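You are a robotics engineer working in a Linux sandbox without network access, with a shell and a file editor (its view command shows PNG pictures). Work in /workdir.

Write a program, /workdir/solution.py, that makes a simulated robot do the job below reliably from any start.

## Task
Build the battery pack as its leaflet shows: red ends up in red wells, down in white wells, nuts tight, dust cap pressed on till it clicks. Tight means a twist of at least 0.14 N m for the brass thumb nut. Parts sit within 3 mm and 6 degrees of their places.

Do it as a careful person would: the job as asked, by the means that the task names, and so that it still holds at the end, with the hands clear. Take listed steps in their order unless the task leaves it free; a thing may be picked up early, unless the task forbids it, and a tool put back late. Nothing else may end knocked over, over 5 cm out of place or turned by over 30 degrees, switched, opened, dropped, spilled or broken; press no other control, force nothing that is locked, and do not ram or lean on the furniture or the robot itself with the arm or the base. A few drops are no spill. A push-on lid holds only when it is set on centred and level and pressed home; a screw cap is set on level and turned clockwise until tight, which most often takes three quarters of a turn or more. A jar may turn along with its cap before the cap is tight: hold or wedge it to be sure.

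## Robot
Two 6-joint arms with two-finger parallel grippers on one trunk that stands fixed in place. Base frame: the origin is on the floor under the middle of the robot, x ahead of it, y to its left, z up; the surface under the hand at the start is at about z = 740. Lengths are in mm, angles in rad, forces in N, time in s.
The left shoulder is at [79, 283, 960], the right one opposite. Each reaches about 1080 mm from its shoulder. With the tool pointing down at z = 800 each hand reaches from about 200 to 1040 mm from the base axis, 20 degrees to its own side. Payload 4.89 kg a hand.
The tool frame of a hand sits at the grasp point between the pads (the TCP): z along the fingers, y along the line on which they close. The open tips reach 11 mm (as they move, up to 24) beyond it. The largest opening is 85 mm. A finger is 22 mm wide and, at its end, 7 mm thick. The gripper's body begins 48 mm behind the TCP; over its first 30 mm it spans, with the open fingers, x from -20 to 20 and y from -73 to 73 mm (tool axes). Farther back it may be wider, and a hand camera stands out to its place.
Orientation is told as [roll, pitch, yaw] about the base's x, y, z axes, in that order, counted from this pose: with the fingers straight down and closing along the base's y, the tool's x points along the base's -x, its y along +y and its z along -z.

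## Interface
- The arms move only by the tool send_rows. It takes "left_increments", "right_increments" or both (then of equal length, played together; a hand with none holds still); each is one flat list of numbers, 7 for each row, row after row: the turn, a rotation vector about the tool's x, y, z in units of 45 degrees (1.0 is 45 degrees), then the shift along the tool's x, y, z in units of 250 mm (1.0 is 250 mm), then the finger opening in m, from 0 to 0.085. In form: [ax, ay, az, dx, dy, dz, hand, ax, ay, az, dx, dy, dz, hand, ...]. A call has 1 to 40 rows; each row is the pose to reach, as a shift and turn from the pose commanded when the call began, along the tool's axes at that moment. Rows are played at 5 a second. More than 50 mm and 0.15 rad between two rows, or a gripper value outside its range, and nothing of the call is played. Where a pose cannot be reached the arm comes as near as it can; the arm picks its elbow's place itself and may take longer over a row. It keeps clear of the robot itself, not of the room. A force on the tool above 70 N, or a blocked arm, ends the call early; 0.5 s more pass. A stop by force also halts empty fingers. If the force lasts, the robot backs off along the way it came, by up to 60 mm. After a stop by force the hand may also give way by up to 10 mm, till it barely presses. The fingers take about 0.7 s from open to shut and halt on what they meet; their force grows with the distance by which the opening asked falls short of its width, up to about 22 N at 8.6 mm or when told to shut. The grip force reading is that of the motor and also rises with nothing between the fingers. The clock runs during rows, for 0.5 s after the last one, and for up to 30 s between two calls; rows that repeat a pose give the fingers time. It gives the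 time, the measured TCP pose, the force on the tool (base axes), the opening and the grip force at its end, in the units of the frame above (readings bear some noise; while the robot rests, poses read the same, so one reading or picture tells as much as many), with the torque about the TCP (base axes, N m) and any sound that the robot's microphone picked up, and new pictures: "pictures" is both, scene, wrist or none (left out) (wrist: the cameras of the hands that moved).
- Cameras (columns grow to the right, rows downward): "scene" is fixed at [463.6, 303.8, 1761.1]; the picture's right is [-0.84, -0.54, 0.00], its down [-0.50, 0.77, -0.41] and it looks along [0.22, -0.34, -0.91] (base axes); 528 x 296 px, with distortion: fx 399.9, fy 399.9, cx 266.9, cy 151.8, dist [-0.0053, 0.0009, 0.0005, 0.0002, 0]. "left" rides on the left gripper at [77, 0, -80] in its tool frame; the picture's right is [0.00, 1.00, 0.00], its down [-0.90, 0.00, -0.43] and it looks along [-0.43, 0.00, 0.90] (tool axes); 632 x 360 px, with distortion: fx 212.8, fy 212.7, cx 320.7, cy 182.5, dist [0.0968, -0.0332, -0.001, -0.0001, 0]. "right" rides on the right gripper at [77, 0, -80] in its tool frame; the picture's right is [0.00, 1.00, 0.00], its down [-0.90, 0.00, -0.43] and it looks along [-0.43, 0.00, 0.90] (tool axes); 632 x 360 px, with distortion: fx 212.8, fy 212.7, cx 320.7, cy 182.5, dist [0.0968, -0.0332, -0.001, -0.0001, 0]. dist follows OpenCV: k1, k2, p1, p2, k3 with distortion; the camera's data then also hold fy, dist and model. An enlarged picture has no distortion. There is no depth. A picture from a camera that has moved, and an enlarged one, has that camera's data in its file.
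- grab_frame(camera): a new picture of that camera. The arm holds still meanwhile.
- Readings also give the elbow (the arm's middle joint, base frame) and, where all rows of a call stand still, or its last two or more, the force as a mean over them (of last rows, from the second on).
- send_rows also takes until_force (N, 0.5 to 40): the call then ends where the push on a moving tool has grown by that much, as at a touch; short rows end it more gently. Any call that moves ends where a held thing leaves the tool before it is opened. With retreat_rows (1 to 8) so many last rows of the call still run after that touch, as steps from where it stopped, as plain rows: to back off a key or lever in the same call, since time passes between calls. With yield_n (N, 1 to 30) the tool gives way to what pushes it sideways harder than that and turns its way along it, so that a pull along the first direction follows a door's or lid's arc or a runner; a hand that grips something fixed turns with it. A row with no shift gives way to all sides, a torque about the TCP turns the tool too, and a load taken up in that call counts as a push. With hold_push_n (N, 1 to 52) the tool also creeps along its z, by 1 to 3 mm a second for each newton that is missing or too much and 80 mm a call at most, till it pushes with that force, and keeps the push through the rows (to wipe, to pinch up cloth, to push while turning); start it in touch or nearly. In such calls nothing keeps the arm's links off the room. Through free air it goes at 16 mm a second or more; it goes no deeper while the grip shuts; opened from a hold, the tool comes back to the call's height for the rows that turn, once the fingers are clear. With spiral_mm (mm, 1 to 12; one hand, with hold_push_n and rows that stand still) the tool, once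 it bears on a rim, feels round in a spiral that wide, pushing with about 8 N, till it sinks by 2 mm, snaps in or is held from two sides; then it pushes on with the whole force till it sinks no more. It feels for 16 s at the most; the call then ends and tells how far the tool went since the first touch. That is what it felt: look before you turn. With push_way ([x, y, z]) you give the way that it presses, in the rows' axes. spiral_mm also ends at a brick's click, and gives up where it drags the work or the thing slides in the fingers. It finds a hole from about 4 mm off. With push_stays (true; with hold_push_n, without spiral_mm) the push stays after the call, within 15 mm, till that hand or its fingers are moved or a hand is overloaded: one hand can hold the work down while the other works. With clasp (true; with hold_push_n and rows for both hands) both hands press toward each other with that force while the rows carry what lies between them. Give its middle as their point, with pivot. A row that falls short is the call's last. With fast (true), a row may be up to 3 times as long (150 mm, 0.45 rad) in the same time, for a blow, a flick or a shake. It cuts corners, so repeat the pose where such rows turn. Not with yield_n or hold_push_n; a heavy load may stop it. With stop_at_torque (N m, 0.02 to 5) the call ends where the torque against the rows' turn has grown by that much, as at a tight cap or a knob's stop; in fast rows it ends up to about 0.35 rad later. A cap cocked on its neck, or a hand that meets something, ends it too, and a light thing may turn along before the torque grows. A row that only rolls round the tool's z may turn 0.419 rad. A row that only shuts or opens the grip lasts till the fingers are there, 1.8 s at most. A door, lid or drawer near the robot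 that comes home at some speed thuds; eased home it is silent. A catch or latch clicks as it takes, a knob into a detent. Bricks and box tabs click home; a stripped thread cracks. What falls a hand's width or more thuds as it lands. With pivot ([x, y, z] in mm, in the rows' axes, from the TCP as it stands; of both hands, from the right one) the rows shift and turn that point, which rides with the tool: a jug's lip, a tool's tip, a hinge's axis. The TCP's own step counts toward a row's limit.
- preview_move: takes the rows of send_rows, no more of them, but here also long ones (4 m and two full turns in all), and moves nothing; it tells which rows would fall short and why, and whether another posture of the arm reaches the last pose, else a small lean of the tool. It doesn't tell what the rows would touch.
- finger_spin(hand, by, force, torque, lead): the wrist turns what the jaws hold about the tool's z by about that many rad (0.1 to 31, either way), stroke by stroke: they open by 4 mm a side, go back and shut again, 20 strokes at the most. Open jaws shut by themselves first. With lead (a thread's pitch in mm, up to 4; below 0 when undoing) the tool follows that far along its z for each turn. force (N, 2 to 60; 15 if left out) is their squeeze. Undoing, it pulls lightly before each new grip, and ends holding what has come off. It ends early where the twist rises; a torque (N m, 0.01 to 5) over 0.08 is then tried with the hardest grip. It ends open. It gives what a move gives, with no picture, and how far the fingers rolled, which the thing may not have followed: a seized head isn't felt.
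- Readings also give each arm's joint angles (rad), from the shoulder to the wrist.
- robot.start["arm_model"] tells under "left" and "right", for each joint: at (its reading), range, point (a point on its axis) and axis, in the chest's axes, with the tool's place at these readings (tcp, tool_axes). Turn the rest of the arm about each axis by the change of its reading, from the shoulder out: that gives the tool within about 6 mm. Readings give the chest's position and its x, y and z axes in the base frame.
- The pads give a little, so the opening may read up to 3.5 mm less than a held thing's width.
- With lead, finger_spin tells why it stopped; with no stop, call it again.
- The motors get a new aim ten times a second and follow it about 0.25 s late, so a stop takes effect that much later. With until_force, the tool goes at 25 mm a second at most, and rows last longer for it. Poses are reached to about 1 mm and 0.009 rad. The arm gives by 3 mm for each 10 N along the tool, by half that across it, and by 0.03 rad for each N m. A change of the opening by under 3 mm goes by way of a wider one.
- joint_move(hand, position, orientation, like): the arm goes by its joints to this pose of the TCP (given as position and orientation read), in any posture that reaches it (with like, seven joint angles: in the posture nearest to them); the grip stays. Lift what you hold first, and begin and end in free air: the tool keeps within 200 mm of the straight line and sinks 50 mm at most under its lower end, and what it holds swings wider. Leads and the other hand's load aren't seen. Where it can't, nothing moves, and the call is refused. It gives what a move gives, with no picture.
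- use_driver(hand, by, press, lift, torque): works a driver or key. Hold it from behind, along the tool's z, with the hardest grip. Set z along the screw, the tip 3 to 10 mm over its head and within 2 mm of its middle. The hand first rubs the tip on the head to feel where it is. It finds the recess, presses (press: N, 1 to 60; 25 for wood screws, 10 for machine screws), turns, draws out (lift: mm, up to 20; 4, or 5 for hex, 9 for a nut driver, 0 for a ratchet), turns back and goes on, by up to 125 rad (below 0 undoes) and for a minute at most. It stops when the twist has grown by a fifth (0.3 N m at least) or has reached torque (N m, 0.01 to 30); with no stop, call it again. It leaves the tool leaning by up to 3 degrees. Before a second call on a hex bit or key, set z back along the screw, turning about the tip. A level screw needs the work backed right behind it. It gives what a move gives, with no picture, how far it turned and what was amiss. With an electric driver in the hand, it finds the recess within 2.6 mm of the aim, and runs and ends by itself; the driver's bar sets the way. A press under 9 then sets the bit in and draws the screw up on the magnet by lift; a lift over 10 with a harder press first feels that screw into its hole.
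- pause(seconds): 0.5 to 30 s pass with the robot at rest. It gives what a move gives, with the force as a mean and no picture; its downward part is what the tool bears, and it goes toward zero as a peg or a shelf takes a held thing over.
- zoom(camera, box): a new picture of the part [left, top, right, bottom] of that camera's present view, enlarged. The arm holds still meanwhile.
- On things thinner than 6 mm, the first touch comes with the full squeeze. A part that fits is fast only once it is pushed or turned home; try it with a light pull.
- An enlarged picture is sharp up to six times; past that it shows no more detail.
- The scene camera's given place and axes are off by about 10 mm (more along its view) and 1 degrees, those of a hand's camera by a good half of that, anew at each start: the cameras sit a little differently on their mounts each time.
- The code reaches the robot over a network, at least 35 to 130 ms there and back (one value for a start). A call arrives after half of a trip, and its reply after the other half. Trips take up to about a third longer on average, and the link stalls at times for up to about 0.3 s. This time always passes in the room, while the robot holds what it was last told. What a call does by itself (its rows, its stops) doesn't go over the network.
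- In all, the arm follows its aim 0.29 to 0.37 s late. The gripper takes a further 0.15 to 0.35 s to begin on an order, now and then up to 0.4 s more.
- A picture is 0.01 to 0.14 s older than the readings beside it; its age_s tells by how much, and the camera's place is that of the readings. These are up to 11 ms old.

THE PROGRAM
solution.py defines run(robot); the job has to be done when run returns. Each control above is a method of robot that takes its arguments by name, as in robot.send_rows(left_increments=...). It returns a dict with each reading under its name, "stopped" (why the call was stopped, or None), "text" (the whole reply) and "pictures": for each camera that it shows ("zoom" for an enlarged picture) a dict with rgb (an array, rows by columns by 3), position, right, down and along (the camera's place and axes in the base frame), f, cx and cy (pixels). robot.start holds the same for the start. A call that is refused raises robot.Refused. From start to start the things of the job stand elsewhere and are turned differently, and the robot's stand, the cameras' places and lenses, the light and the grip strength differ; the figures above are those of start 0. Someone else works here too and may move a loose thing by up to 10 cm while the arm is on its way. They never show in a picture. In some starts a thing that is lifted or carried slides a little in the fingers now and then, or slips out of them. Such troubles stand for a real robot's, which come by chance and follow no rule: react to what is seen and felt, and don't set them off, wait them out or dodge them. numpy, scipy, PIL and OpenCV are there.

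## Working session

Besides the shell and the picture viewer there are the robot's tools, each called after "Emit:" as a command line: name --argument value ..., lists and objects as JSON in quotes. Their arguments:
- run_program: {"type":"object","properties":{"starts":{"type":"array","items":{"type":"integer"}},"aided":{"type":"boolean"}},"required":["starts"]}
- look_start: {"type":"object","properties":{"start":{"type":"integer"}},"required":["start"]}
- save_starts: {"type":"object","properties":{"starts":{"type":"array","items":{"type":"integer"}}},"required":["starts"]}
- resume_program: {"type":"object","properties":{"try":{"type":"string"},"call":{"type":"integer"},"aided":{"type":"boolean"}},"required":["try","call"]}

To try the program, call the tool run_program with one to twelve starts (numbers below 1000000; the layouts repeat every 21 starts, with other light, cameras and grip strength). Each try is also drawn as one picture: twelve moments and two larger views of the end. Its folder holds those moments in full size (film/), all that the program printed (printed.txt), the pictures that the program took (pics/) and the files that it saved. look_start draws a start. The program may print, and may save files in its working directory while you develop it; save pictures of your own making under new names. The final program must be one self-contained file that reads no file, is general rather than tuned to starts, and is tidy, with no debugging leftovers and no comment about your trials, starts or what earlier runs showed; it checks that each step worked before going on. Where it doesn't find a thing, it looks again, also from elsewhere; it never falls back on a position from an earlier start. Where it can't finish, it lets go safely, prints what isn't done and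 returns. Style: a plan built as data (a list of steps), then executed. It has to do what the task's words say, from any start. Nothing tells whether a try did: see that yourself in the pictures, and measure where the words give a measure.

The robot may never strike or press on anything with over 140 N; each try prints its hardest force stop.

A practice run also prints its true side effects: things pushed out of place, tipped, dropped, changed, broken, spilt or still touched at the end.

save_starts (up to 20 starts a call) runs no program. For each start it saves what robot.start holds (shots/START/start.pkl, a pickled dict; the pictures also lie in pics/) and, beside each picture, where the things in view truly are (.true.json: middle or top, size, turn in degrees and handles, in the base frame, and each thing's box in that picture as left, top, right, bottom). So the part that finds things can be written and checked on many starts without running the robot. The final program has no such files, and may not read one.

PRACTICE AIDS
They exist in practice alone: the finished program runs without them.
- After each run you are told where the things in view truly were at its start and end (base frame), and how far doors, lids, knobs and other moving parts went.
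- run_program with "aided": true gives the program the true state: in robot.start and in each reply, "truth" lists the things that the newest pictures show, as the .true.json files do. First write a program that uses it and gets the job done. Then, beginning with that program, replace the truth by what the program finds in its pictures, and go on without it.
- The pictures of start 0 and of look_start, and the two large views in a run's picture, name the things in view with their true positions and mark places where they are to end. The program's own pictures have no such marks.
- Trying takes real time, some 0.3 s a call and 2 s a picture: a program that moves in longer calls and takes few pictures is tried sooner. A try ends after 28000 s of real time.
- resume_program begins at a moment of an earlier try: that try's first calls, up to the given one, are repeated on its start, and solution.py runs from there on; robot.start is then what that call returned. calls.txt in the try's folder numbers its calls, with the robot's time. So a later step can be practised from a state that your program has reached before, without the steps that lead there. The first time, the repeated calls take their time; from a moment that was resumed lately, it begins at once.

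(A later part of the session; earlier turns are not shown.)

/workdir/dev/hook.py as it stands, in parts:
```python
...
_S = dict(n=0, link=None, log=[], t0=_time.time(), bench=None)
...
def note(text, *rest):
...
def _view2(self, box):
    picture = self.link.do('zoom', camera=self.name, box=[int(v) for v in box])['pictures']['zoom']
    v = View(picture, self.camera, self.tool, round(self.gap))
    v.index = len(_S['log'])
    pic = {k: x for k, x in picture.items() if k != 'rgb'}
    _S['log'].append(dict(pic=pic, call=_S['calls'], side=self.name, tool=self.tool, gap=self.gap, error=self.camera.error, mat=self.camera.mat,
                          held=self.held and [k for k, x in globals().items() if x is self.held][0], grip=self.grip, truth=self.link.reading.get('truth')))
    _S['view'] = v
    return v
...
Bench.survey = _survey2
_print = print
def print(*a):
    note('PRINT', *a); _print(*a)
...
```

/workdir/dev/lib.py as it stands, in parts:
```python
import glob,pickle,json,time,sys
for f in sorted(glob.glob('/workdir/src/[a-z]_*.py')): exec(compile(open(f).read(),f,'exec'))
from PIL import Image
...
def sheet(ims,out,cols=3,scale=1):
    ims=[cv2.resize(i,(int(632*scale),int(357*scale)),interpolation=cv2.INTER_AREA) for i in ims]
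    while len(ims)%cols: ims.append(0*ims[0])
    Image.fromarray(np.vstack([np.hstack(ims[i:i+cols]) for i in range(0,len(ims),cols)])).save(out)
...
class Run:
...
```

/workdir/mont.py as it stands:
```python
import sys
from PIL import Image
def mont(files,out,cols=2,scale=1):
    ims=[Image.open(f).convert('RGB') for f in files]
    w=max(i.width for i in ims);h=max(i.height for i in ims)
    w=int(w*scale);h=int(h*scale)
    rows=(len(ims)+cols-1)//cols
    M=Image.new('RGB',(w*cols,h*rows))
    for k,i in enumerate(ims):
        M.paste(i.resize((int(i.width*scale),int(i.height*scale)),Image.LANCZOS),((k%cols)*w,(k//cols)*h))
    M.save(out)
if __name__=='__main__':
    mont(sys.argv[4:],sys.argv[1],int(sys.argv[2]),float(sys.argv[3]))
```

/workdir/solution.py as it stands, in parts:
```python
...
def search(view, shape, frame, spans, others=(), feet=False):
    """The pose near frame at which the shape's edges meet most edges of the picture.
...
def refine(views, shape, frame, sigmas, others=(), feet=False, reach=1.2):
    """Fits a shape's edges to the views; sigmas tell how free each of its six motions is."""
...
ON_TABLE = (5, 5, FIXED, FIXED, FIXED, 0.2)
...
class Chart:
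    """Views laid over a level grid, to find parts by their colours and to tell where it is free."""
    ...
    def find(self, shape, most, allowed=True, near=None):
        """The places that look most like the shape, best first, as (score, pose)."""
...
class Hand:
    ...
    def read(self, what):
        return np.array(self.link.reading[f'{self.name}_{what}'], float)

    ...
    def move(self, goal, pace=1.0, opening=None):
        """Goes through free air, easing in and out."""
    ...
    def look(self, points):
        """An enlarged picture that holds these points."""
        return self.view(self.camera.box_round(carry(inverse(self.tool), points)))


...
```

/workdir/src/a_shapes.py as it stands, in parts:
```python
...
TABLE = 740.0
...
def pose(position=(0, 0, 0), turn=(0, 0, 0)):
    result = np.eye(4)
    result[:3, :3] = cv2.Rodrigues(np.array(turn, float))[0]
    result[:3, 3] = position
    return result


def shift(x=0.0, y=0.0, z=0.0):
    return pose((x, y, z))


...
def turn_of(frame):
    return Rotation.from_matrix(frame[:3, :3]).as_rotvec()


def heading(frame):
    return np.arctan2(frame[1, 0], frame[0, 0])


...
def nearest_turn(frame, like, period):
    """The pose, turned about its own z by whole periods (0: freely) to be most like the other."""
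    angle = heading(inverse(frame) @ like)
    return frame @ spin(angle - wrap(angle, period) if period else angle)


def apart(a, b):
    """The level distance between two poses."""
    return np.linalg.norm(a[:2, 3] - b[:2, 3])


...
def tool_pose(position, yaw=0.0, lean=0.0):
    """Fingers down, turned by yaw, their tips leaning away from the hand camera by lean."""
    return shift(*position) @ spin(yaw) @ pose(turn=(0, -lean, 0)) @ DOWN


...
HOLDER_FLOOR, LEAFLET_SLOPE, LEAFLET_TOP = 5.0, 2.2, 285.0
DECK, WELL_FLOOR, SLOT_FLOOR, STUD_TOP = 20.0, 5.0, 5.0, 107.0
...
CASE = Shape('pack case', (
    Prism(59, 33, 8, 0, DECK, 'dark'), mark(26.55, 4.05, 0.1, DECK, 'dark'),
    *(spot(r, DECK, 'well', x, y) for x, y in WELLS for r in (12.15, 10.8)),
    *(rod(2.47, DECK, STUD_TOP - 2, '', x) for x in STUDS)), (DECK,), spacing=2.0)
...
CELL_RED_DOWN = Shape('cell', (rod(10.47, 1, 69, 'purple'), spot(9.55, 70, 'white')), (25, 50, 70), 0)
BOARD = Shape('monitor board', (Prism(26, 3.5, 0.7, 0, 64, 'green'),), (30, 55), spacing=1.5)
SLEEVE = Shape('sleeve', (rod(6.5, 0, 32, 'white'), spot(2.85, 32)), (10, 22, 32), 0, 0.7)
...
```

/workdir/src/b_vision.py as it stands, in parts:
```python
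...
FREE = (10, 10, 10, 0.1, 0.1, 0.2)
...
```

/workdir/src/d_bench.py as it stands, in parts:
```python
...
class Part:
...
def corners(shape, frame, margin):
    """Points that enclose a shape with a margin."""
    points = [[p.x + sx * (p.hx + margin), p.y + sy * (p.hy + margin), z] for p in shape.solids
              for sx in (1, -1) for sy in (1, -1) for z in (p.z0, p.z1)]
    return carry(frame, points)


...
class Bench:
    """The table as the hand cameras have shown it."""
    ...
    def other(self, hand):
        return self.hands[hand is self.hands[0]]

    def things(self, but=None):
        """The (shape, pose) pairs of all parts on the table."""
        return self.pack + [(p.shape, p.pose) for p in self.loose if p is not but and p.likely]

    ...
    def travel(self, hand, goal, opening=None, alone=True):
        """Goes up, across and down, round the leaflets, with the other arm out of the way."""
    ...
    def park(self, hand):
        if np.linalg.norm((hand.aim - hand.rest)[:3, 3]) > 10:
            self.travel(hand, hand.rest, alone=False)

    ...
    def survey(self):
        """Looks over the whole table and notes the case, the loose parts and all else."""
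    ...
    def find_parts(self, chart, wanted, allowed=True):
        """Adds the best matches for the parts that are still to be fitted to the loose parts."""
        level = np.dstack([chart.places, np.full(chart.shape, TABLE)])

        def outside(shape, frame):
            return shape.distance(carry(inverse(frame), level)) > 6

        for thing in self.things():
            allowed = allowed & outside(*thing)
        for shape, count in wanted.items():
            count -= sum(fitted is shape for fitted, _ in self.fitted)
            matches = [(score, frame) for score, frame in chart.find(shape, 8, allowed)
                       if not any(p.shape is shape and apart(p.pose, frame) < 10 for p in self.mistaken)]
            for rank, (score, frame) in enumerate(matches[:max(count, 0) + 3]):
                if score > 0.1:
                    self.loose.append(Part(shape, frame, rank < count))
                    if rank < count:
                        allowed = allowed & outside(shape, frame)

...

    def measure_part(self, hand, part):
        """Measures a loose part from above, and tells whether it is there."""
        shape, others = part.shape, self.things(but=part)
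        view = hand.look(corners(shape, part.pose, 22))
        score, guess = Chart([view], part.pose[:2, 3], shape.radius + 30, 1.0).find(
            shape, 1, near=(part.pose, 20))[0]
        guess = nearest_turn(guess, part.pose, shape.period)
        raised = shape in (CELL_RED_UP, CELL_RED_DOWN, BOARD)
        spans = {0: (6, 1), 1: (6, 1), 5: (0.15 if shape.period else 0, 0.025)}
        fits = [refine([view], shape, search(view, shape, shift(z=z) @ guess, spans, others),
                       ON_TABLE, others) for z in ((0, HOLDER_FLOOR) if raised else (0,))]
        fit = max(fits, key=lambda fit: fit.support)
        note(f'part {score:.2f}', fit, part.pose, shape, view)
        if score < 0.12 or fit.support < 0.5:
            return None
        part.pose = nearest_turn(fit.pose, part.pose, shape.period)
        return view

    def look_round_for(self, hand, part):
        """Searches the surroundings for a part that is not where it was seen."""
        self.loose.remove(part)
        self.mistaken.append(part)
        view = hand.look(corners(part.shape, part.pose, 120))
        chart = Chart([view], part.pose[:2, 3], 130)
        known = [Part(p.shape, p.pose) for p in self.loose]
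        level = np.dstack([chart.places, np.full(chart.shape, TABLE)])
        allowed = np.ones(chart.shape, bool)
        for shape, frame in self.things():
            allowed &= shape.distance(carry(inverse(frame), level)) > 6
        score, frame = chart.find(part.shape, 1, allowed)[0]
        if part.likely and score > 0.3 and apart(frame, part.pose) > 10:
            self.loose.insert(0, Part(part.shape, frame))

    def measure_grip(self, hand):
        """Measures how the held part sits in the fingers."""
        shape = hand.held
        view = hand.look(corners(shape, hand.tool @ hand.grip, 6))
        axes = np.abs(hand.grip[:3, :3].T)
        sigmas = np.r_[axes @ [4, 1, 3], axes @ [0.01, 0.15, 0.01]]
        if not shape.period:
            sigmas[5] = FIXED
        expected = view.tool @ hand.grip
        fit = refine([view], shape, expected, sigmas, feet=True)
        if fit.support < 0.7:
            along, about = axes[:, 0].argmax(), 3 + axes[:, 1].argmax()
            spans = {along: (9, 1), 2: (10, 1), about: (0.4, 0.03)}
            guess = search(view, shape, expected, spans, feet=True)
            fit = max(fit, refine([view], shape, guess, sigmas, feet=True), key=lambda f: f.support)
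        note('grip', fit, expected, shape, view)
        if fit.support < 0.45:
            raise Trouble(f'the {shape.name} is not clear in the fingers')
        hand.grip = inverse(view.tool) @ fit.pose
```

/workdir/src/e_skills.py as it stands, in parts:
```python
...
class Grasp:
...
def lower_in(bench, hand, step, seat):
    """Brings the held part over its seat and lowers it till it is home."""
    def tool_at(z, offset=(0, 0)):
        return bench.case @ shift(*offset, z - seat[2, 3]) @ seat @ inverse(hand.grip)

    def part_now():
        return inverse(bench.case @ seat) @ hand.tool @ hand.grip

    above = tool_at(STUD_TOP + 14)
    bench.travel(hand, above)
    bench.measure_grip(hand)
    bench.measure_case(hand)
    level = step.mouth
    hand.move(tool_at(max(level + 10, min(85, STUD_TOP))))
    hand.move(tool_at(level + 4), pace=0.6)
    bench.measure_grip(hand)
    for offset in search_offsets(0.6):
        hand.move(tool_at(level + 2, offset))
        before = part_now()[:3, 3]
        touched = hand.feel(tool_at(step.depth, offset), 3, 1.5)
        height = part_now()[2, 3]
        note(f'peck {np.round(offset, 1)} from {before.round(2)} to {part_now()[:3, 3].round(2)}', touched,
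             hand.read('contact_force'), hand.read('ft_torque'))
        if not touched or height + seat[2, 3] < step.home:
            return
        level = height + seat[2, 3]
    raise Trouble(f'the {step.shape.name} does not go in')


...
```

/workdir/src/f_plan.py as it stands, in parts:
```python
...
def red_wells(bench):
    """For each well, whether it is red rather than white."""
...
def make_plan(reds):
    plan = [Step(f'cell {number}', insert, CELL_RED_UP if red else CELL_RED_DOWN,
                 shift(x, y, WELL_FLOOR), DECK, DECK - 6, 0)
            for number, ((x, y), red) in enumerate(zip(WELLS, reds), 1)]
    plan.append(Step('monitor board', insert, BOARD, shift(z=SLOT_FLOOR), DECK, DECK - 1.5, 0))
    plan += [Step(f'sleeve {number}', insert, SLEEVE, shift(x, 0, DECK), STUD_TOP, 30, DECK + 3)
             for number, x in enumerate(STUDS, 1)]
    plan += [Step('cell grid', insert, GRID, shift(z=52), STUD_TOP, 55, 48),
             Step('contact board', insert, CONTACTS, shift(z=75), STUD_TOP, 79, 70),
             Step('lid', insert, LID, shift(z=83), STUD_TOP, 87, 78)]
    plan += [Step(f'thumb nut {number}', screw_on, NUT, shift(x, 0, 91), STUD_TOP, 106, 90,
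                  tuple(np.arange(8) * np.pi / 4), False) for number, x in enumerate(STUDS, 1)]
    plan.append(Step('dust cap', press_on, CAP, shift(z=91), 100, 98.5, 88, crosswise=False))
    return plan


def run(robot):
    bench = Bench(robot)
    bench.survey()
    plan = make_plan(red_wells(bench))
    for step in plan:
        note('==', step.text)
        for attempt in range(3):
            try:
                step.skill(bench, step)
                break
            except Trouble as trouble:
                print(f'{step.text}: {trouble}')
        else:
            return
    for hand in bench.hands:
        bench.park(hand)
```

```bash
cd /workdir && python3 - <<'E'
p='/workdir/src/a_shapes.py'
s=open(p).read()
s=s.replace("(30, 55), spacing=1.5)","(18, 64), spacing=1.5)")
open(p,'w').write(s)
p='/workdir/src/d_bench.py'
s=open(p).read()
s=s.replace('''            matches = [(score, frame) for score, frame in chart.find(shape, 8, allowed)
                       if not any(p.shape is shape and apart(p.pose, frame) < 10 for p in self.mistaken)]
''','''            matches = sorted(chart.find(shape, 8, allowed), key=lambda match: -match[0] * 0.7 ** sum(
                p.shape is shape and apart(p.pose, match[1]) < 10 for p in self.mistaken))
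''')
a=s.index("    def measure_part(");b=s.index("    def look_round_for")
s=s[:a]+'''    def measure_part(self, hand, part):
        """Measures a loose part from above; returns the view, or None if the part is not there."""
        shape, others = part.shape, self.things(but=part)
        view = hand.look(corners(shape, part.pose, 22))
        chart = Chart([view], part.pose[:2, 3], shape.radius + 30, 1.0)
        score, match = chart.find(shape, 1, near=(part.pose, 20))[0]
        spans = {0: (6, 1), 1: (6, 1), 5: (0.2 if shape.period else 0, 0.025)}
        heights = (0, HOLDER_FLOOR) if shape.height > 50 else (0,)
        fits = []
        for guess, z in itertools.product([match, part.pose], heights):
            guess = search(view, shape, shift(z=TABLE + z - guess[2, 3]) @ guess, spans, others)
            fits.append(refine([view], shape, guess, ON_TABLE, others, feet=shape.height > 50 and not z))
        fit = max(fits, key=lambda fit: fit.support)
        note(f'part {score:.2f} {[round(float(f.support), 2) for f in fits]}', fit, part.pose, shape, view)
        if fit.support < (0.5 if score > 0.12 else 0.72):
            return None
        part.pose = nearest_turn(fit.pose, part.pose, shape.period)
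        return view

'''+s[b:]
s=s.replace('''        fit = refine([view], shape, expected, sigmas, feet=True)
''','''        fit = refine([view], shape, expected, sigmas, self.pack, feet=True)
''').replace("search(view, shape, expected, spans, feet=True)","search(view, shape, expected, spans, self.pack, feet=True)").replace('''            fit = max(fit, refine([view], shape, guess, sigmas, feet=True), key=lambda f: f.support)''','''            again = refine([view], shape, guess, sigmas, self.pack, feet=True)
            fit = max(fit, again, key=lambda fit: fit.support)''')
open(p,'w').write(s)
p='/workdir/src/e_skills.py'
s=open(p).read()
s=s.replace('''    hand.move(tool_at(max(level + 10, min(85, STUD_TOP))))
    hand.move(tool_at(level + 4), pace=0.6)
    bench.measure_grip(hand)
''','''    hand.move(tool_at(STUD_TOP + 8))
    if level < STUD_TOP - 10:
        hand.move(tool_at(level + 6), pace=0.5)
''')
open(p,'w').write(s)
p='/workdir/src/f_plan.py'
s=open(p).read()
s=s.replace('''def run(robot):
    bench = Bench(robot)
    bench.survey()
    plan = make_plan(red_wells(bench))
    for step in plan:
        note('==', step.text)
        for attempt in range(3):
            try:
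                step.skill(bench, step)
                break
            except Trouble as trouble:
                print(f'{step.text}: {trouble}')
        else:
            return
    for hand in bench.hands:
        bench.park(hand)
''','''def carry_out(bench, step):
    for attempt in range(2):
        try:
            step.skill(bench, step)
            return True
        except Trouble as trouble:
            print(f'{step.text}: {trouble}')
    return False


def prepare(robot):
    bench = Bench(robot)
    bench.survey()
    return bench, make_plan(red_wells(bench))


def run(robot):
    bench, plan = prepare(robot)
    for step in plan:
        if not carry_out(bench, step):
            return
    for hand in bench.hands:
        bench.park(hand)
''').replace("shift(z=75), STUD_TOP, 79","shift(z=75), STUD_TOP, 79")
open(p,'w').write(s)
E
python3 - <<'E'
p='/workdir/dev/hook.py'
s=open(p).read()
s=s.replace("_print = print\n",'''def _name(shape): return shape and [k for k, x in globals().items() if x is shape][0]
_carry_out = carry_out
def carry_out(bench, step):
    note('==', step.text)
    link = bench.hands[0].link
    state = dict(call=_S.get('calls', 0), text=step.text, case=bench.case, ground=bench.ground.astype(np.float32), mat=bench.mat, reds=_S['reds'],
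                 fitted=[(_name(a), b) for a, b in bench.fitted], loose=[(_name(p.shape), p.pose, p.likely) for p in bench.loose],
                 reading={k: x for k, x in link.reading.items() if k not in ('pictures', 'truth')},
                 hands=[dict(aim=h.aim, opening=h.opening, error=h.camera.error, mat=h.camera.mat, offsets=h.camera.offsets[:20]) for h in bench.hands])
    pickle.dump(state, open('state_' + step.text.replace(' ', '_') + '.pkl', 'wb'))
    if step.text == globals().get('STOP_AT'): return False
    return _carry_out(bench, step)
_make_plan = make_plan
def make_plan(reds):
    _S['reds'] = reds
    return _make_plan(reds)
_prepare = prepare
def prepare(robot):
    if 'STATE' not in globals(): return _prepare(robot)
    import base64, zlib
    st = pickle.loads(zlib.decompress(base64.b64decode(STATE)))
    class R:
        Refused = robot.Refused
        start = dict(st['reading'], pictures={n: dict(f=212.8, cx=320.7, cy=182.5, rgb=np.zeros((360, 632, 3))) for n in ('left', 'right')})
        def __getattr__(self, k): return getattr(robot, k)
    bench = Bench(R()); G = globals(); _S['calls'] = st['call']; _S['bench'] = bench
    bench.case, bench.ground, bench.mat = st['case'], st['ground'].astype(float), st['mat']
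    bench.fitted = [(G[a], b) for a, b in st['fitted']]; bench.loose = [Part(G[a], b, c) for a, b, c in st['loose']]
    for h, d in zip(bench.hands, st['hands']):
        h.aim, h.opening = d['aim'], d['opening']; h.camera.error, h.camera.mat, h.camera.offsets = d['error'], d['mat'], d['offsets']
    plan = make_plan(st['reds'])
    return bench, plan[[s.text for s in plan].index(st['text']):]
_print = print
''')
s=s.replace("held=self.held and [k for k, x in globals().items() if x is self.held][0]","held=_name(self.held)")
open(p,'w').write(s)
E
cat > mk.py <<'E'
"""mk.py [hook] [extra...] [resume=RUN:step_text] [stop=step_text]"""
import glob,sys,re,pickle,zlib,base64
text=''.join(open(f).read() for f in sorted(glob.glob('/workdir/src/[a-z]_*.py')))
for extra in sys.argv[1:]:
    if extra.startswith('resume='):
        run,step=extra[7:].split(':')
        raw=open(glob.glob(f'/workdir/runs/{run}/state_{step}.pkl')[0],'rb').read()
        text+=f'\nSTATE = {base64.b64encode(zlib.compress(raw))!r}\n'
        print('resume at call',pickle.loads(raw)['call'])
    elif extra.startswith('stop='): text+=f'\nSTOP_AT = {extra[5:].replace("_"," ")!r}\n'
    else: text+=open(f'/workdir/dev/{extra}.py').read()
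open('/workdir/solution.py','w').write(text)
compile(text,'solution.py','exec')
print(len(text.splitlines()),'lines')
E
cat > dev/backside.py <<'E'
_take2 = take
def take(bench, g):
    ok = _take2(bench, g)
    if ok and g.hand.held is BOARD:
        h = g.hand; o = bench.other(h)
        for k, yaw in enumerate((1.55, -1.55)):
            bench.travel(h, tool_pose((640, 130 * h.side, 960), yaw), alone=False)
            bench.travel(o, tool_pose((470, -50 * h.side, 1030), 0.6 * h.side, 0.2), alone=False)
            v = o.look(corners(BOARD, h.tool @ h.grip, 5))
            cv2.imwrite(f'side{k}.jpg', v.rgb[..., ::-1])
    return ok
E
python3 mk.py hook backside
```

```text
1573 lines
```

Emit:
run_program --starts '[0,4,9]' --aided true

```text
start 0: the program ran to its end; ended at 155 s after 79 calls; force stops 0; side effects: none; picture: runs/008_start0/film.png
truly, at the start (base frame, mm): pack case middle [592.0, -43.0, 793.0], turned -91.0 degrees; purple cell middle [705.0, 77.0, 775.0], turned 111.0 degrees; purple cell middle [647.0, 202.0, 780.0], turned -40.0 degrees; purple cell middle [921.0, 244.0, 775.0], turned -111.0 degrees; purple cell middle [699.0, 254.0, 780.0], turned 60.0 degrees; purple cell middle [804.0, -11.0, 775.0], turned 31.0 degrees; purple cell middle [699.0, -34.0, 775.0], turned 39.0 degrees; green monitor board middle [857.0, 269.0, 777.0], turned -85.0 degrees; white sleeve middle [761.0, 32.0, 756.0], turned 12.0 degrees; white sleeve middle [800.0, 97.0, 756.0], turned -84.0 degrees; orange cell grid middle [718.0, -152.0, 744.0], turned -103.0 degrees; blue contact board middle [744.0, -332.0, 744.0], turned 40.0 degrees; grey pack lid middle [590.0, -225.0, 748.0], turned 33.0 degrees; brass thumb nut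 middle [854.0, -117.0, 746.0], turned 68.0 degrees; brass thumb nut middle [615.0, -323.0, 746.0], turned 56.0 degrees; red dust cap middle [681.0, 34.0, 747.0], turned 137.0 degrees
truly, at the end (base frame, mm): pack case middle [592.0, -43.0, 793.0], turned -91.0 degrees; purple cell middle [705.0, 77.0, 775.0], turned 111.0 degrees; purple cell middle [647.0, 202.0, 780.0], turned -40.0 degrees; purple cell middle [921.0, 244.0, 775.0], turned -111.0 degrees; purple cell middle [700.0, 254.0, 780.0], turned 56.0 degrees; purple cell middle [804.0, -11.0, 775.0], turned 31.0 degrees; purple cell middle [699.0, -34.0, 775.0], turned 39.0 degrees; green monitor board middle [857.0, 269.0, 777.0], turned -85.0 degrees; white sleeve middle [761.0, 32.0, 756.0], turned 12.0 degrees; white sleeve middle [800.0, 97.0, 756.0], turned -84.0 degrees; orange cell grid middle [718.0, -152.0, 744.0], turned -103.0 degrees; blue contact board middle [744.0, -332.0, 744.0], turned 40.0 degrees; grey pack lid middle [590.0, -225.0, 748.0], turned 33.0 degrees; brass thumb nut middle [854.0, -117.0, 746.0], turned 68.0 degrees; brass thumb nut middle [615.0, -323.0, 746.0], turned 56.0 degrees; red dust cap middle [681.0, 34.0, 747.0], turned 137.0 degrees
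cell 1: the left hand was stopped: stopped in row 5 (left hand): the held thing left the tool; the commanded pose is now the measured one
cell 1: the cell is not clear in the fingers

start 4: the program ran to its end; ended at 329 s after 202 calls; force stops 0; side effects: none; picture: runs/008_start4/film.png
truly, at the start (base frame, mm): pack case middle [718.0, 31.0, 793.0], turned 1.0 degrees; purple cell middle [707.0, 112.0, 775.0], turned -105.0 degrees; purple cell middle [534.0, 288.0, 780.0], turned -23.0 degrees; purple cell middle [604.0, -20.0, 775.0], turned -120.0 degrees; purple cell middle [569.0, 353.0, 780.0], turned 77.0 degrees; purple cell middle [729.0, 225.0, 775.0], turned 43.0 degrees; purple cell middle [765.0, 128.0, 775.0], turned 86.0 degrees; green monitor board middle [745.0, 375.0, 777.0], turned -91.0 degrees; white sleeve middle [504.0, 121.0, 756.0], turned 96.0 degrees; white sleeve middle [692.0, -41.0, 756.0], turned 114.0 degrees; orange cell grid middle [477.0, -153.0, 744.0], turned -142.0 degrees; blue contact board middle [716.0, -146.0, 744.0], turned -122.0 degrees; grey pack lid middle [855.0, -215.0, 748.0], turned -137.0 degrees; brass thumb nut middle [634.0, 173.0, 746.0], turned 105.0 degrees; brass thumb nut middle [512.0, -60.0, 746.0], turned 89.0 degrees; red dust cap middle [637.0, -268.0, 747.0], turned 171.0 degrees
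truly, at the end (base frame, mm): pack case middle [718.0, 31.0, 793.0], turned 1.0 degrees; purple cell middle [694.0, 13.0, 780.0], turned -88.0 degrees; purple cell middle [719.0, 13.0, 780.0], turned -22.0 degrees; purple cell middle [744.0, 13.0, 780.0], turned -89.0 degrees; purple cell middle [693.0, 48.0, 780.0], turned 63.0 degrees; purple cell middle [702.0, 192.0, 775.0], turned 24.0 degrees; purple cell middle [718.0, 49.0, 780.0], turned 102.0 degrees; green monitor board middle [745.0, 375.0, 777.0], turned -91.0 degrees; white sleeve middle [504.0, 121.0, 756.0], turned 96.0 degrees; white sleeve middle [692.0, -41.0, 756.0], turned 114.0 degrees; orange cell grid middle [477.0, -153.0, 744.0], turned -142.0 degrees; blue contact board middle [716.0, -146.0, 744.0], turned -122.0 degrees; grey pack lid middle [855.0, -215.0, 748.0], turned -137.0 degrees; brass thumb nut middle [634.0, 173.0, 746.0], turned 105.0 degrees; brass thumb nut middle [512.0, -60.0, 746.0], turned 89.0 degrees; red dust cap middle [637.0, -268.0, 747.0], turned 171.0 degrees
cell 6: the left hand was stopped: stopped in row 11 (left hand): the held thing left the tool; the commanded pose is now the measured one
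cell 6: the cell is not clear in the fingers

start 9: the program ran to its end; ended at 106 s after 59 calls; force stops 0; side effects: none; picture: runs/008_start9/film.png
truly, at the start (base frame, mm): pack case middle [531.0, -43.0, 793.0], turned -112.0 degrees; purple cell middle [703.0, 273.0, 775.0], turned -7.0 degrees; purple cell middle [583.0, 144.0, 780.0], turned -19.0 degrees; purple cell middle [751.0, -76.0, 775.0], turned 19.0 degrees; purple cell middle [613.0, 211.0, 780.0], turned 81.0 degrees; purple cell middle [637.0, -79.0, 775.0], turned -28.0 degrees; purple cell middle [616.0, -130.0, 775.0], turned -105.0 degrees; green monitor board middle [731.0, 169.0, 777.0], turned -97.0 degrees; white sleeve middle [832.0, 249.0, 756.0], turned 135.0 degrees; white sleeve middle [740.0, 235.0, 756.0], turned 33.0 degrees; orange cell grid middle [666.0, -427.0, 744.0], turned -88.0 degrees; blue contact board middle [481.0, -189.0, 744.0], turned 154.0 degrees; grey pack lid middle [685.0, -208.0, 748.0], turned -95.0 degrees; brass thumb nut middle [720.0, -299.0, 746.0], turned -11.0 degrees; brass thumb nut middle [593.0, -303.0, 746.0], turned -179.0 degrees; red dust cap middle [661.0, -324.0, 747.0], turned -22.0 degrees
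truly, at the end (base frame, mm): pack case middle [531.0, -43.0, 793.0], turned -112.0 degrees; purple cell middle [703.0, 273.0, 775.0], turned -7.0 degrees; purple cell middle [583.0, 144.0, 780.0], turned -19.0 degrees; purple cell middle [751.0, -76.0, 775.0], turned 19.0 degrees; purple cell middle [613.0, 211.0, 780.0], turned 81.0 degrees; purple cell middle [637.0, -79.0, 775.0], turned -28.0 degrees; purple cell middle [616.0, -130.0, 775.0], turned -105.0 degrees; green monitor board middle [731.0, 169.0, 777.0], turned -97.0 degrees; white sleeve middle [832.0, 249.0, 756.0], turned 135.0 degrees; white sleeve middle [740.0, 235.0, 756.0], turned 33.0 degrees; orange cell grid middle [666.0, -427.0, 744.0], turned -88.0 degrees; blue contact board middle [481.0, -189.0, 744.0], turned 154.0 degrees; grey pack lid middle [685.0, -208.0, 748.0], turned -95.0 degrees; brass thumb nut middle [720.0, -299.0, 746.0], turned -11.0 degrees; brass thumb nut middle [593.0, -303.0, 746.0], turned -179.0 degrees; red dust cap middle [661.0, -324.0, 747.0], turned -22.0 degrees
                                        ~~~~~~~~^^^^^^^
  File "solution.py", line 1445, in prepare
    bench.survey()
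    ~~~~~~~~~~~~^^
  File "solution.py", line 1516, in _survey2
    _survey(self)
    ~~~~~~~^^^^^^
  File "solution.py", line 959, in survey
    self.find_case(views)
    ~~~~~~~~~~~~~~^^^^^^^
  File "solution.py", line 988, in find_case
    guess = calibrate(looks, [nearest_turn(g, guess, np.pi) for g in guesses])
  File "solution.py", line 1506, in calibrate
    case = _cal(views, guesses); c = views[0].camera
  File "solution.py", line 539, in calibrate
    raise Trouble('the case is not clear in every picture')
<run_path>.Trouble: the case is not clear in every picture
```

```bash
cd /workdir && cut -c1-200 runs/008_start0/log.txt | tail -12; cut -c1-200 runs/008_start4/log.txt | grep -v "survey\|case sup" | tail -48; head -3 runs/008_start9/log.txt; cd dev; python3 - <<'E'
from lib import *
R=Run('008_start9');print(len(R.L))
sheet([R[i].rgb for i in range(10,len(R.L))],'../v/a.png',4,0.75)
E
```

```text
 124.4 c63 #1 v18 case sup 0.87/853 at [591.87 -43.5  740.  ] d [-0.3   0.71  0.  ] [0.   0.   0.24]
 124.4 c63 wells [0. 1. 1. 1. 0. 0.]
 124.4 c63 == cell 1
 124.4 c63 grasp left cell at [698. 254.] cost 0.0 yaw -0.00 lean 0 w 21
 135.8 c68 #2 v19 part 0.34 [0.62, 0.9, 0.68, 0.89] sup 0.90/258 at [699.75 253.79 745.  ] d [ 1.75 -0.21  5.  ] [ 0.    0.   -3.25]
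 139.6 c71 #3 v20 near sup 0.85/516 at [699.33 253.85 746.21] d [-0.42  0.07  1.21] [-0. -0.  0.]
 144.9 c74 gap 20.8
 147.0 c75 STOP stopped in row 5 (left hand): the held thing left the tool; the commanded pose is now the measured one
 147.0 c75 PRINT cell 1: the left hand was stopped: stopped in row 5 (left hand): the held thing left the tool; the commanded pose is now the measured one
 155.2 c79 #4 v21 grip sup 0.45/116 at [574.29 -46.12 865.74] d [3.33 0.15 4.31] [ 0.03 -0.39  0.  ]
 155.2 c79 PRINT cell 1: the cell is not clear in the fingers
 155.2 c79 real 142 cpu 15
 126.4 c68 #3 v20 near sup 0.95/516 at [534.46 287.95 744.5 ] d [ 0.08 -0.   -0.5 ] [ 0.  0. -0.]
 131.3 c71 gap 21.3
 139.6 c76 #4 v21 grip sup 0.96/245 at [718.5   12.67 862.34] d [-0.4  -0.16  0.78] [-0.11 -0.11 -0.  ]
 148.3 c81 peck [0. 0.] from [-0.31 -0.47 17.58] to [ 0.19 -0.18  0.08] True [-0.7  0.5  0. ] [-0.01  0.03  0.01]
 156.3 c87 #6 v23 seated sup 0.99/232 at [718.41  12.23 746.11] d [-0.24 -0.33  1.11] [-0.    0.26 -0.01]
 156.3 c87 == cell 2
 156.3 c87 grasp left cell at [706. 112.] cost 0.0 yaw -0.26 lean 0 w 21
 160.6 c90 #7 v24 part 0.36 [0.71, 0.67, 0.72, 0.68] sup 0.72/315 at [706.99 111.71 740.  ] d [ 0.99 -0.29 -0.  ] [-0.   -0.   -1.65]
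 164.8 c93 #8 v25 near sup 0.75/562 at [706.81 111.86 740.63] d [-0.17  0.15  0.63] [-0.  0.  0.]
 169.8 c96 gap 21.0
 176.5 c101 #9 v26 grip sup 0.91/272 at [693.68  11.74 860.18] d [ 0.26  0.5  -0.24] [ 0.3   0.01 -0.  ]
 185.4 c106 peck [0. 0.] from [ 0.58  0.69 16.69] to [0.38 0.2  0.29] True [-0.2 -0.5 -0.2] [-0.01 -0.02 -0.04]
 193.6 c112 #11 v28 seated sup 0.81/257 at [693.83  12.04 746.84] d [ 0.26 -0.11  1.84] [-0.04 -0.3  -0.03]
 193.6 c112 == cell 3
 193.6 c112 grasp left cell at [604. -20.] cost 0.0 yaw -0.52 lean 0 w 21
 197.9 c115 #12 v29 part 0.38 [0.71, 0.63, 0.71, 0.67] sup 0.71/315 at [604.34 -20.66 740.  ] d [ 0.34 -0.66 -0.  ] [-0.    0.   -0.75]
 201.5 c118 #13 v30 near sup 0.78/562 at [604.44 -20.63 739.81] d [ 0.09  0.02 -0.19] [-0.  0.  0.]
 206.4 c121 gap 21.2
 213.5 c126 #14 v31 grip sup 0.93/270 at [744.63  13.14 860.26] d [0.38 0.31 0.19] [ 0.4 -0.3 -0. ]
 222.4 c131 peck [0. 0.] from [ 1.05 -0.12 17.3 ] to [ 0.43 -0.31  0.1 ] True [-0.5  0.7  0.7] [-0.04 -0.01 -0.01]
 229.8 c137 #16 v33 seated sup 0.82/257 at [743.37  12.46 746.77] d [-0.22 -0.56  1.77] [-0.03 -0.19 -0.  ]
 229.8 c137 == cell 4
 229.8 c137 grasp left cell at [764. 128.] cost 0.0 yaw -0.26 lean 0 w 21
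 233.9 c140 #17 v34 part 0.43 [0.71, 0.69, 0.71, 0.65] sup 0.71/315 at [765.32 127.99 740.  ] d [ 1.32 -0.01 -0.  ] [-0.  -0.   4.3]
 238.1 c143 #18 v35 near sup 0.77/562 at [765.1  128.17 740.59] d [-0.22  0.18  0.59] [-0.  0. -0.]
 243.2 c146 gap 20.6
 249.9 c151 #19 v36 grip sup 0.91/270 at [717.38  49.12 860.79] d [ 0.15  0.44 -0.01] [ 0.44 -0.08 -0.  ]
 258.6 c156 peck [0. 0.] from [ 0.07 -0.29 16.88] to [ 0.07 -0.19  0.28] True [-0.6 -0.1  0.7] [ 0.   -0.02  0.01]
 266.2 c162 #21 v38 seated sup 0.86/257 at [718.22  48.33 746.85] d [0.2  0.03 1.85] [-0.05 -0.27 -0.02]
 266.2 c162 == cell 5
 266.2 c162 grasp left cell at [568. 352.] cost 0.4 yaw 0.26 lean 0 w 21
 271.4 c165 #22 v39 part 0.27 [0.58, 0.95, 0.05, 0.95] sup 0.95/258 at [568.86 352.55 745.  ] d [0.86 0.55 5.  ] [-0.   -0.    0.82]
 275.6 c168 #23 v40 near sup 0.94/516 at [568.8  352.6  744.98] d [-0.06  0.05 -0.02] [-0. -0. -0.]
 280.6 c171 gap 20.7
 288.9 c176 #24 v41 grip sup 0.96/247 at [692.77  46.19 861.44] d [-0.17 -0.54  0.27] [-0.17 -0.03  0.  ]
 297.6 c181 peck [0. 0.] from [ 0.6  -0.37 17.65] to [-0.5  -0.02  0.35] True [-0.4  0.3  0.8] [0.05 0.02 0.  ]
 305.9 c187 #26 v43 seated sup 0.96/232 at [692.1   47.6  746.02] d [-1.01 -0.25  1.02] [-0.06  0.18 -0.02]
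 305.9 c187 == cell 6
 305.9 c187 grasp left cell at [728. 224.] cost 0.1 yaw -0.00 lean 0 w 21
 309.9 c190 #27 v44 part 0.44 [0.75, 0.69, 0.75, 0.7] sup 0.75/315 at [728.71 225.23 740.  ] d [0.71 1.23 0.  ] [-0.   -0.   -2.09]
 313.6 c193 #28 v45 near sup 0.76/562 at [728.52 225.26 740.47] d [-0.19  0.03  0.47] [-0.  0. -0.]
 318.5 c196 gap 21.2
 324.8 c199 STOP stopped in row 11 (left hand): the held thing left the tool; the commanded pose is now the measured one
 324.8 c199 SOUND heard thud
 324.8 c199 PRINT cell 6: the left hand was stopped: stopped in row 11 (left hand): the held thing left the tool; the commanded pose is now the measured one
 329.3 c202 #29 v46 grip sup 0.43/119 at [ 507.1    56.03 1050.12] d [-0.52 -0.56 -0.07] [-0.53 12.23  0.  ]
 329.3 c202 PRINT cell 6: the cell is not clear in the fingers
 329.3 c202 real 304 cpu 26
  69.4 c46 calib [-0.43 -2.    7.52] [-4.34  0.97 -7.6 ] [531.06 -42.4 ] 67.43
 105.6 c59 Traceback (most recent call last):
  File "solution.py", line 1557, in run
18
```

View /workdir/v/a.png

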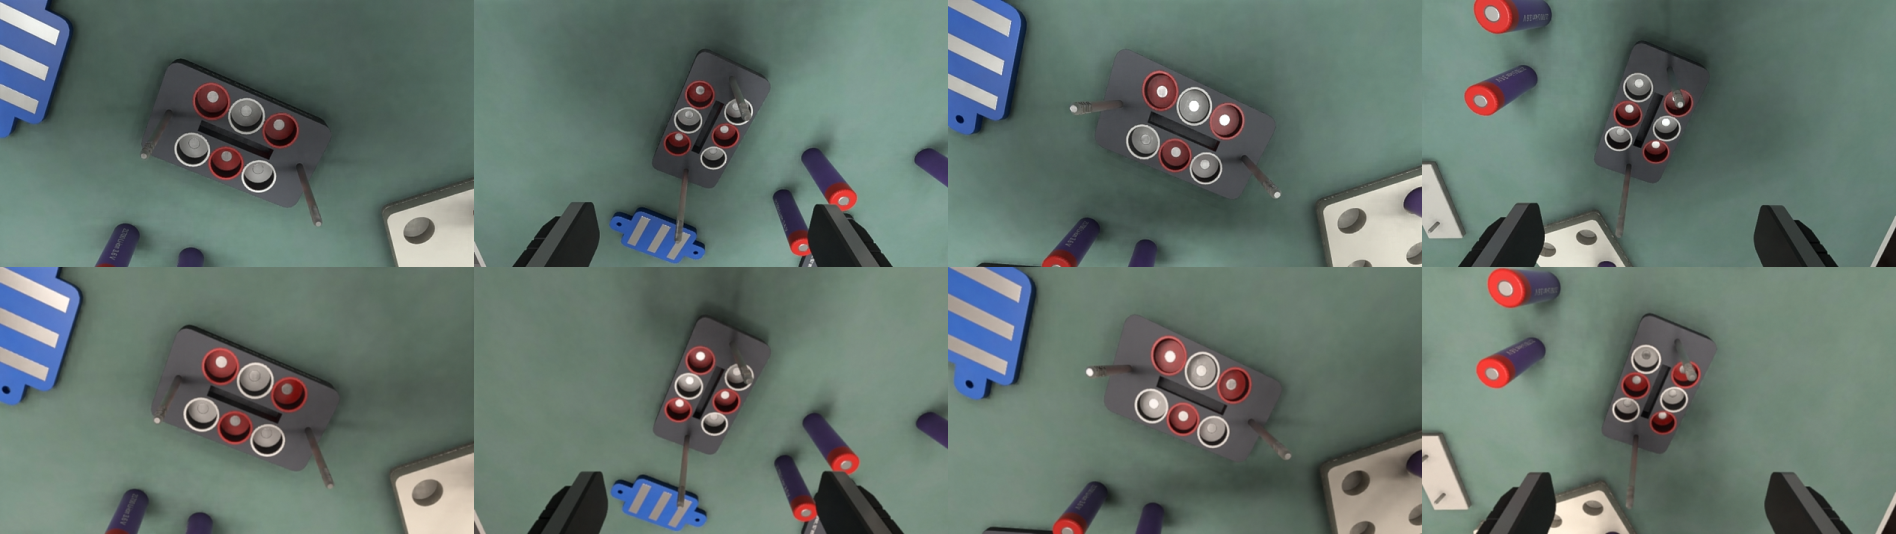

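```bash
cd /workdir/dev; python3 - <<'E'
from lib import *
R=Run('008_start9')
guess=pose((531.06,-42.4,740),(0,0,np.radians(67.4)))
for i in range(14,18):
    v=R[i];sc,g=Chart([v],guess[:2,3],110).find(CASE,1)[0];g=nearest_turn(g,guess,np.pi)
    g2=search(v,CASE,g,{0:(7.5,1.5),1:(7.5,1.5),2:(16,4),5:(0.12,0.03)})
    f=refine([v],CASE,g2,FREE,reach=2.0);f2=refine([v],CASE,f.pose,FREE)
    print(round(sc,2),g[:3,3],np.degrees(heading(g)),g2[:3,3],f.support,f2.support,f2.pose[:3,3],np.degrees(turn_of(f2.pose)))
E
cd ..; python3 mont.py v/a.png 3 1 runs/008_start4/o0{07,08,11}.jpg runs/008_start0/o00{2,3}.jpg runs/008_start4/o029.jpg;  grep -n -A3 "^199\|^198" runs/008_start4/calls.txt | head
```

```text
0.69 [533.06 -38.4  740.  ] 68.08518848519175 [531.10854886 -39.23176827 744.        ] 0.7026406429391504 0.7095292766934558 [530.31289248 -39.1588504  746.82849817] [-2.29791422e-01  1.98673126e-02  6.75081208e+01]
0.57 [535.06 -44.4  740.  ] 68.08518848519175 [534.22823173 -42.44854886 744.        ] 0.4849537037037037 0.4930555555555556 [534.21611688 -42.34131818 746.32284266] [-0.15562865  0.21400184 67.39577586]
0.76 [531.06 -38.4  740.  ] 68.08518848519175 [531.06 -38.4  740.  ] 0.6412661195779601 0.6260257913247362 [530.12198174 -38.94083762 745.15195959] [-9.39465642e-02  1.57117780e-02  6.75728796e+01]
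0.61 [527.06 -40.4  740.  ] 68.08518848519175 [527.33192683 -43.74306084 748.        ] 0.47586206896551725 0.48735632183908045 [526.69292295 -42.82123943 746.78605991] [ 2.02348713e-01 -4.30368906e-02  6.74653202e+01]
198:198 322.1 s send_rows
199:199 324.8 s send_rows
200-200 328.1 s send_rows
201-201 329.3 s send_rows
202-202 329.4 s zoom
```

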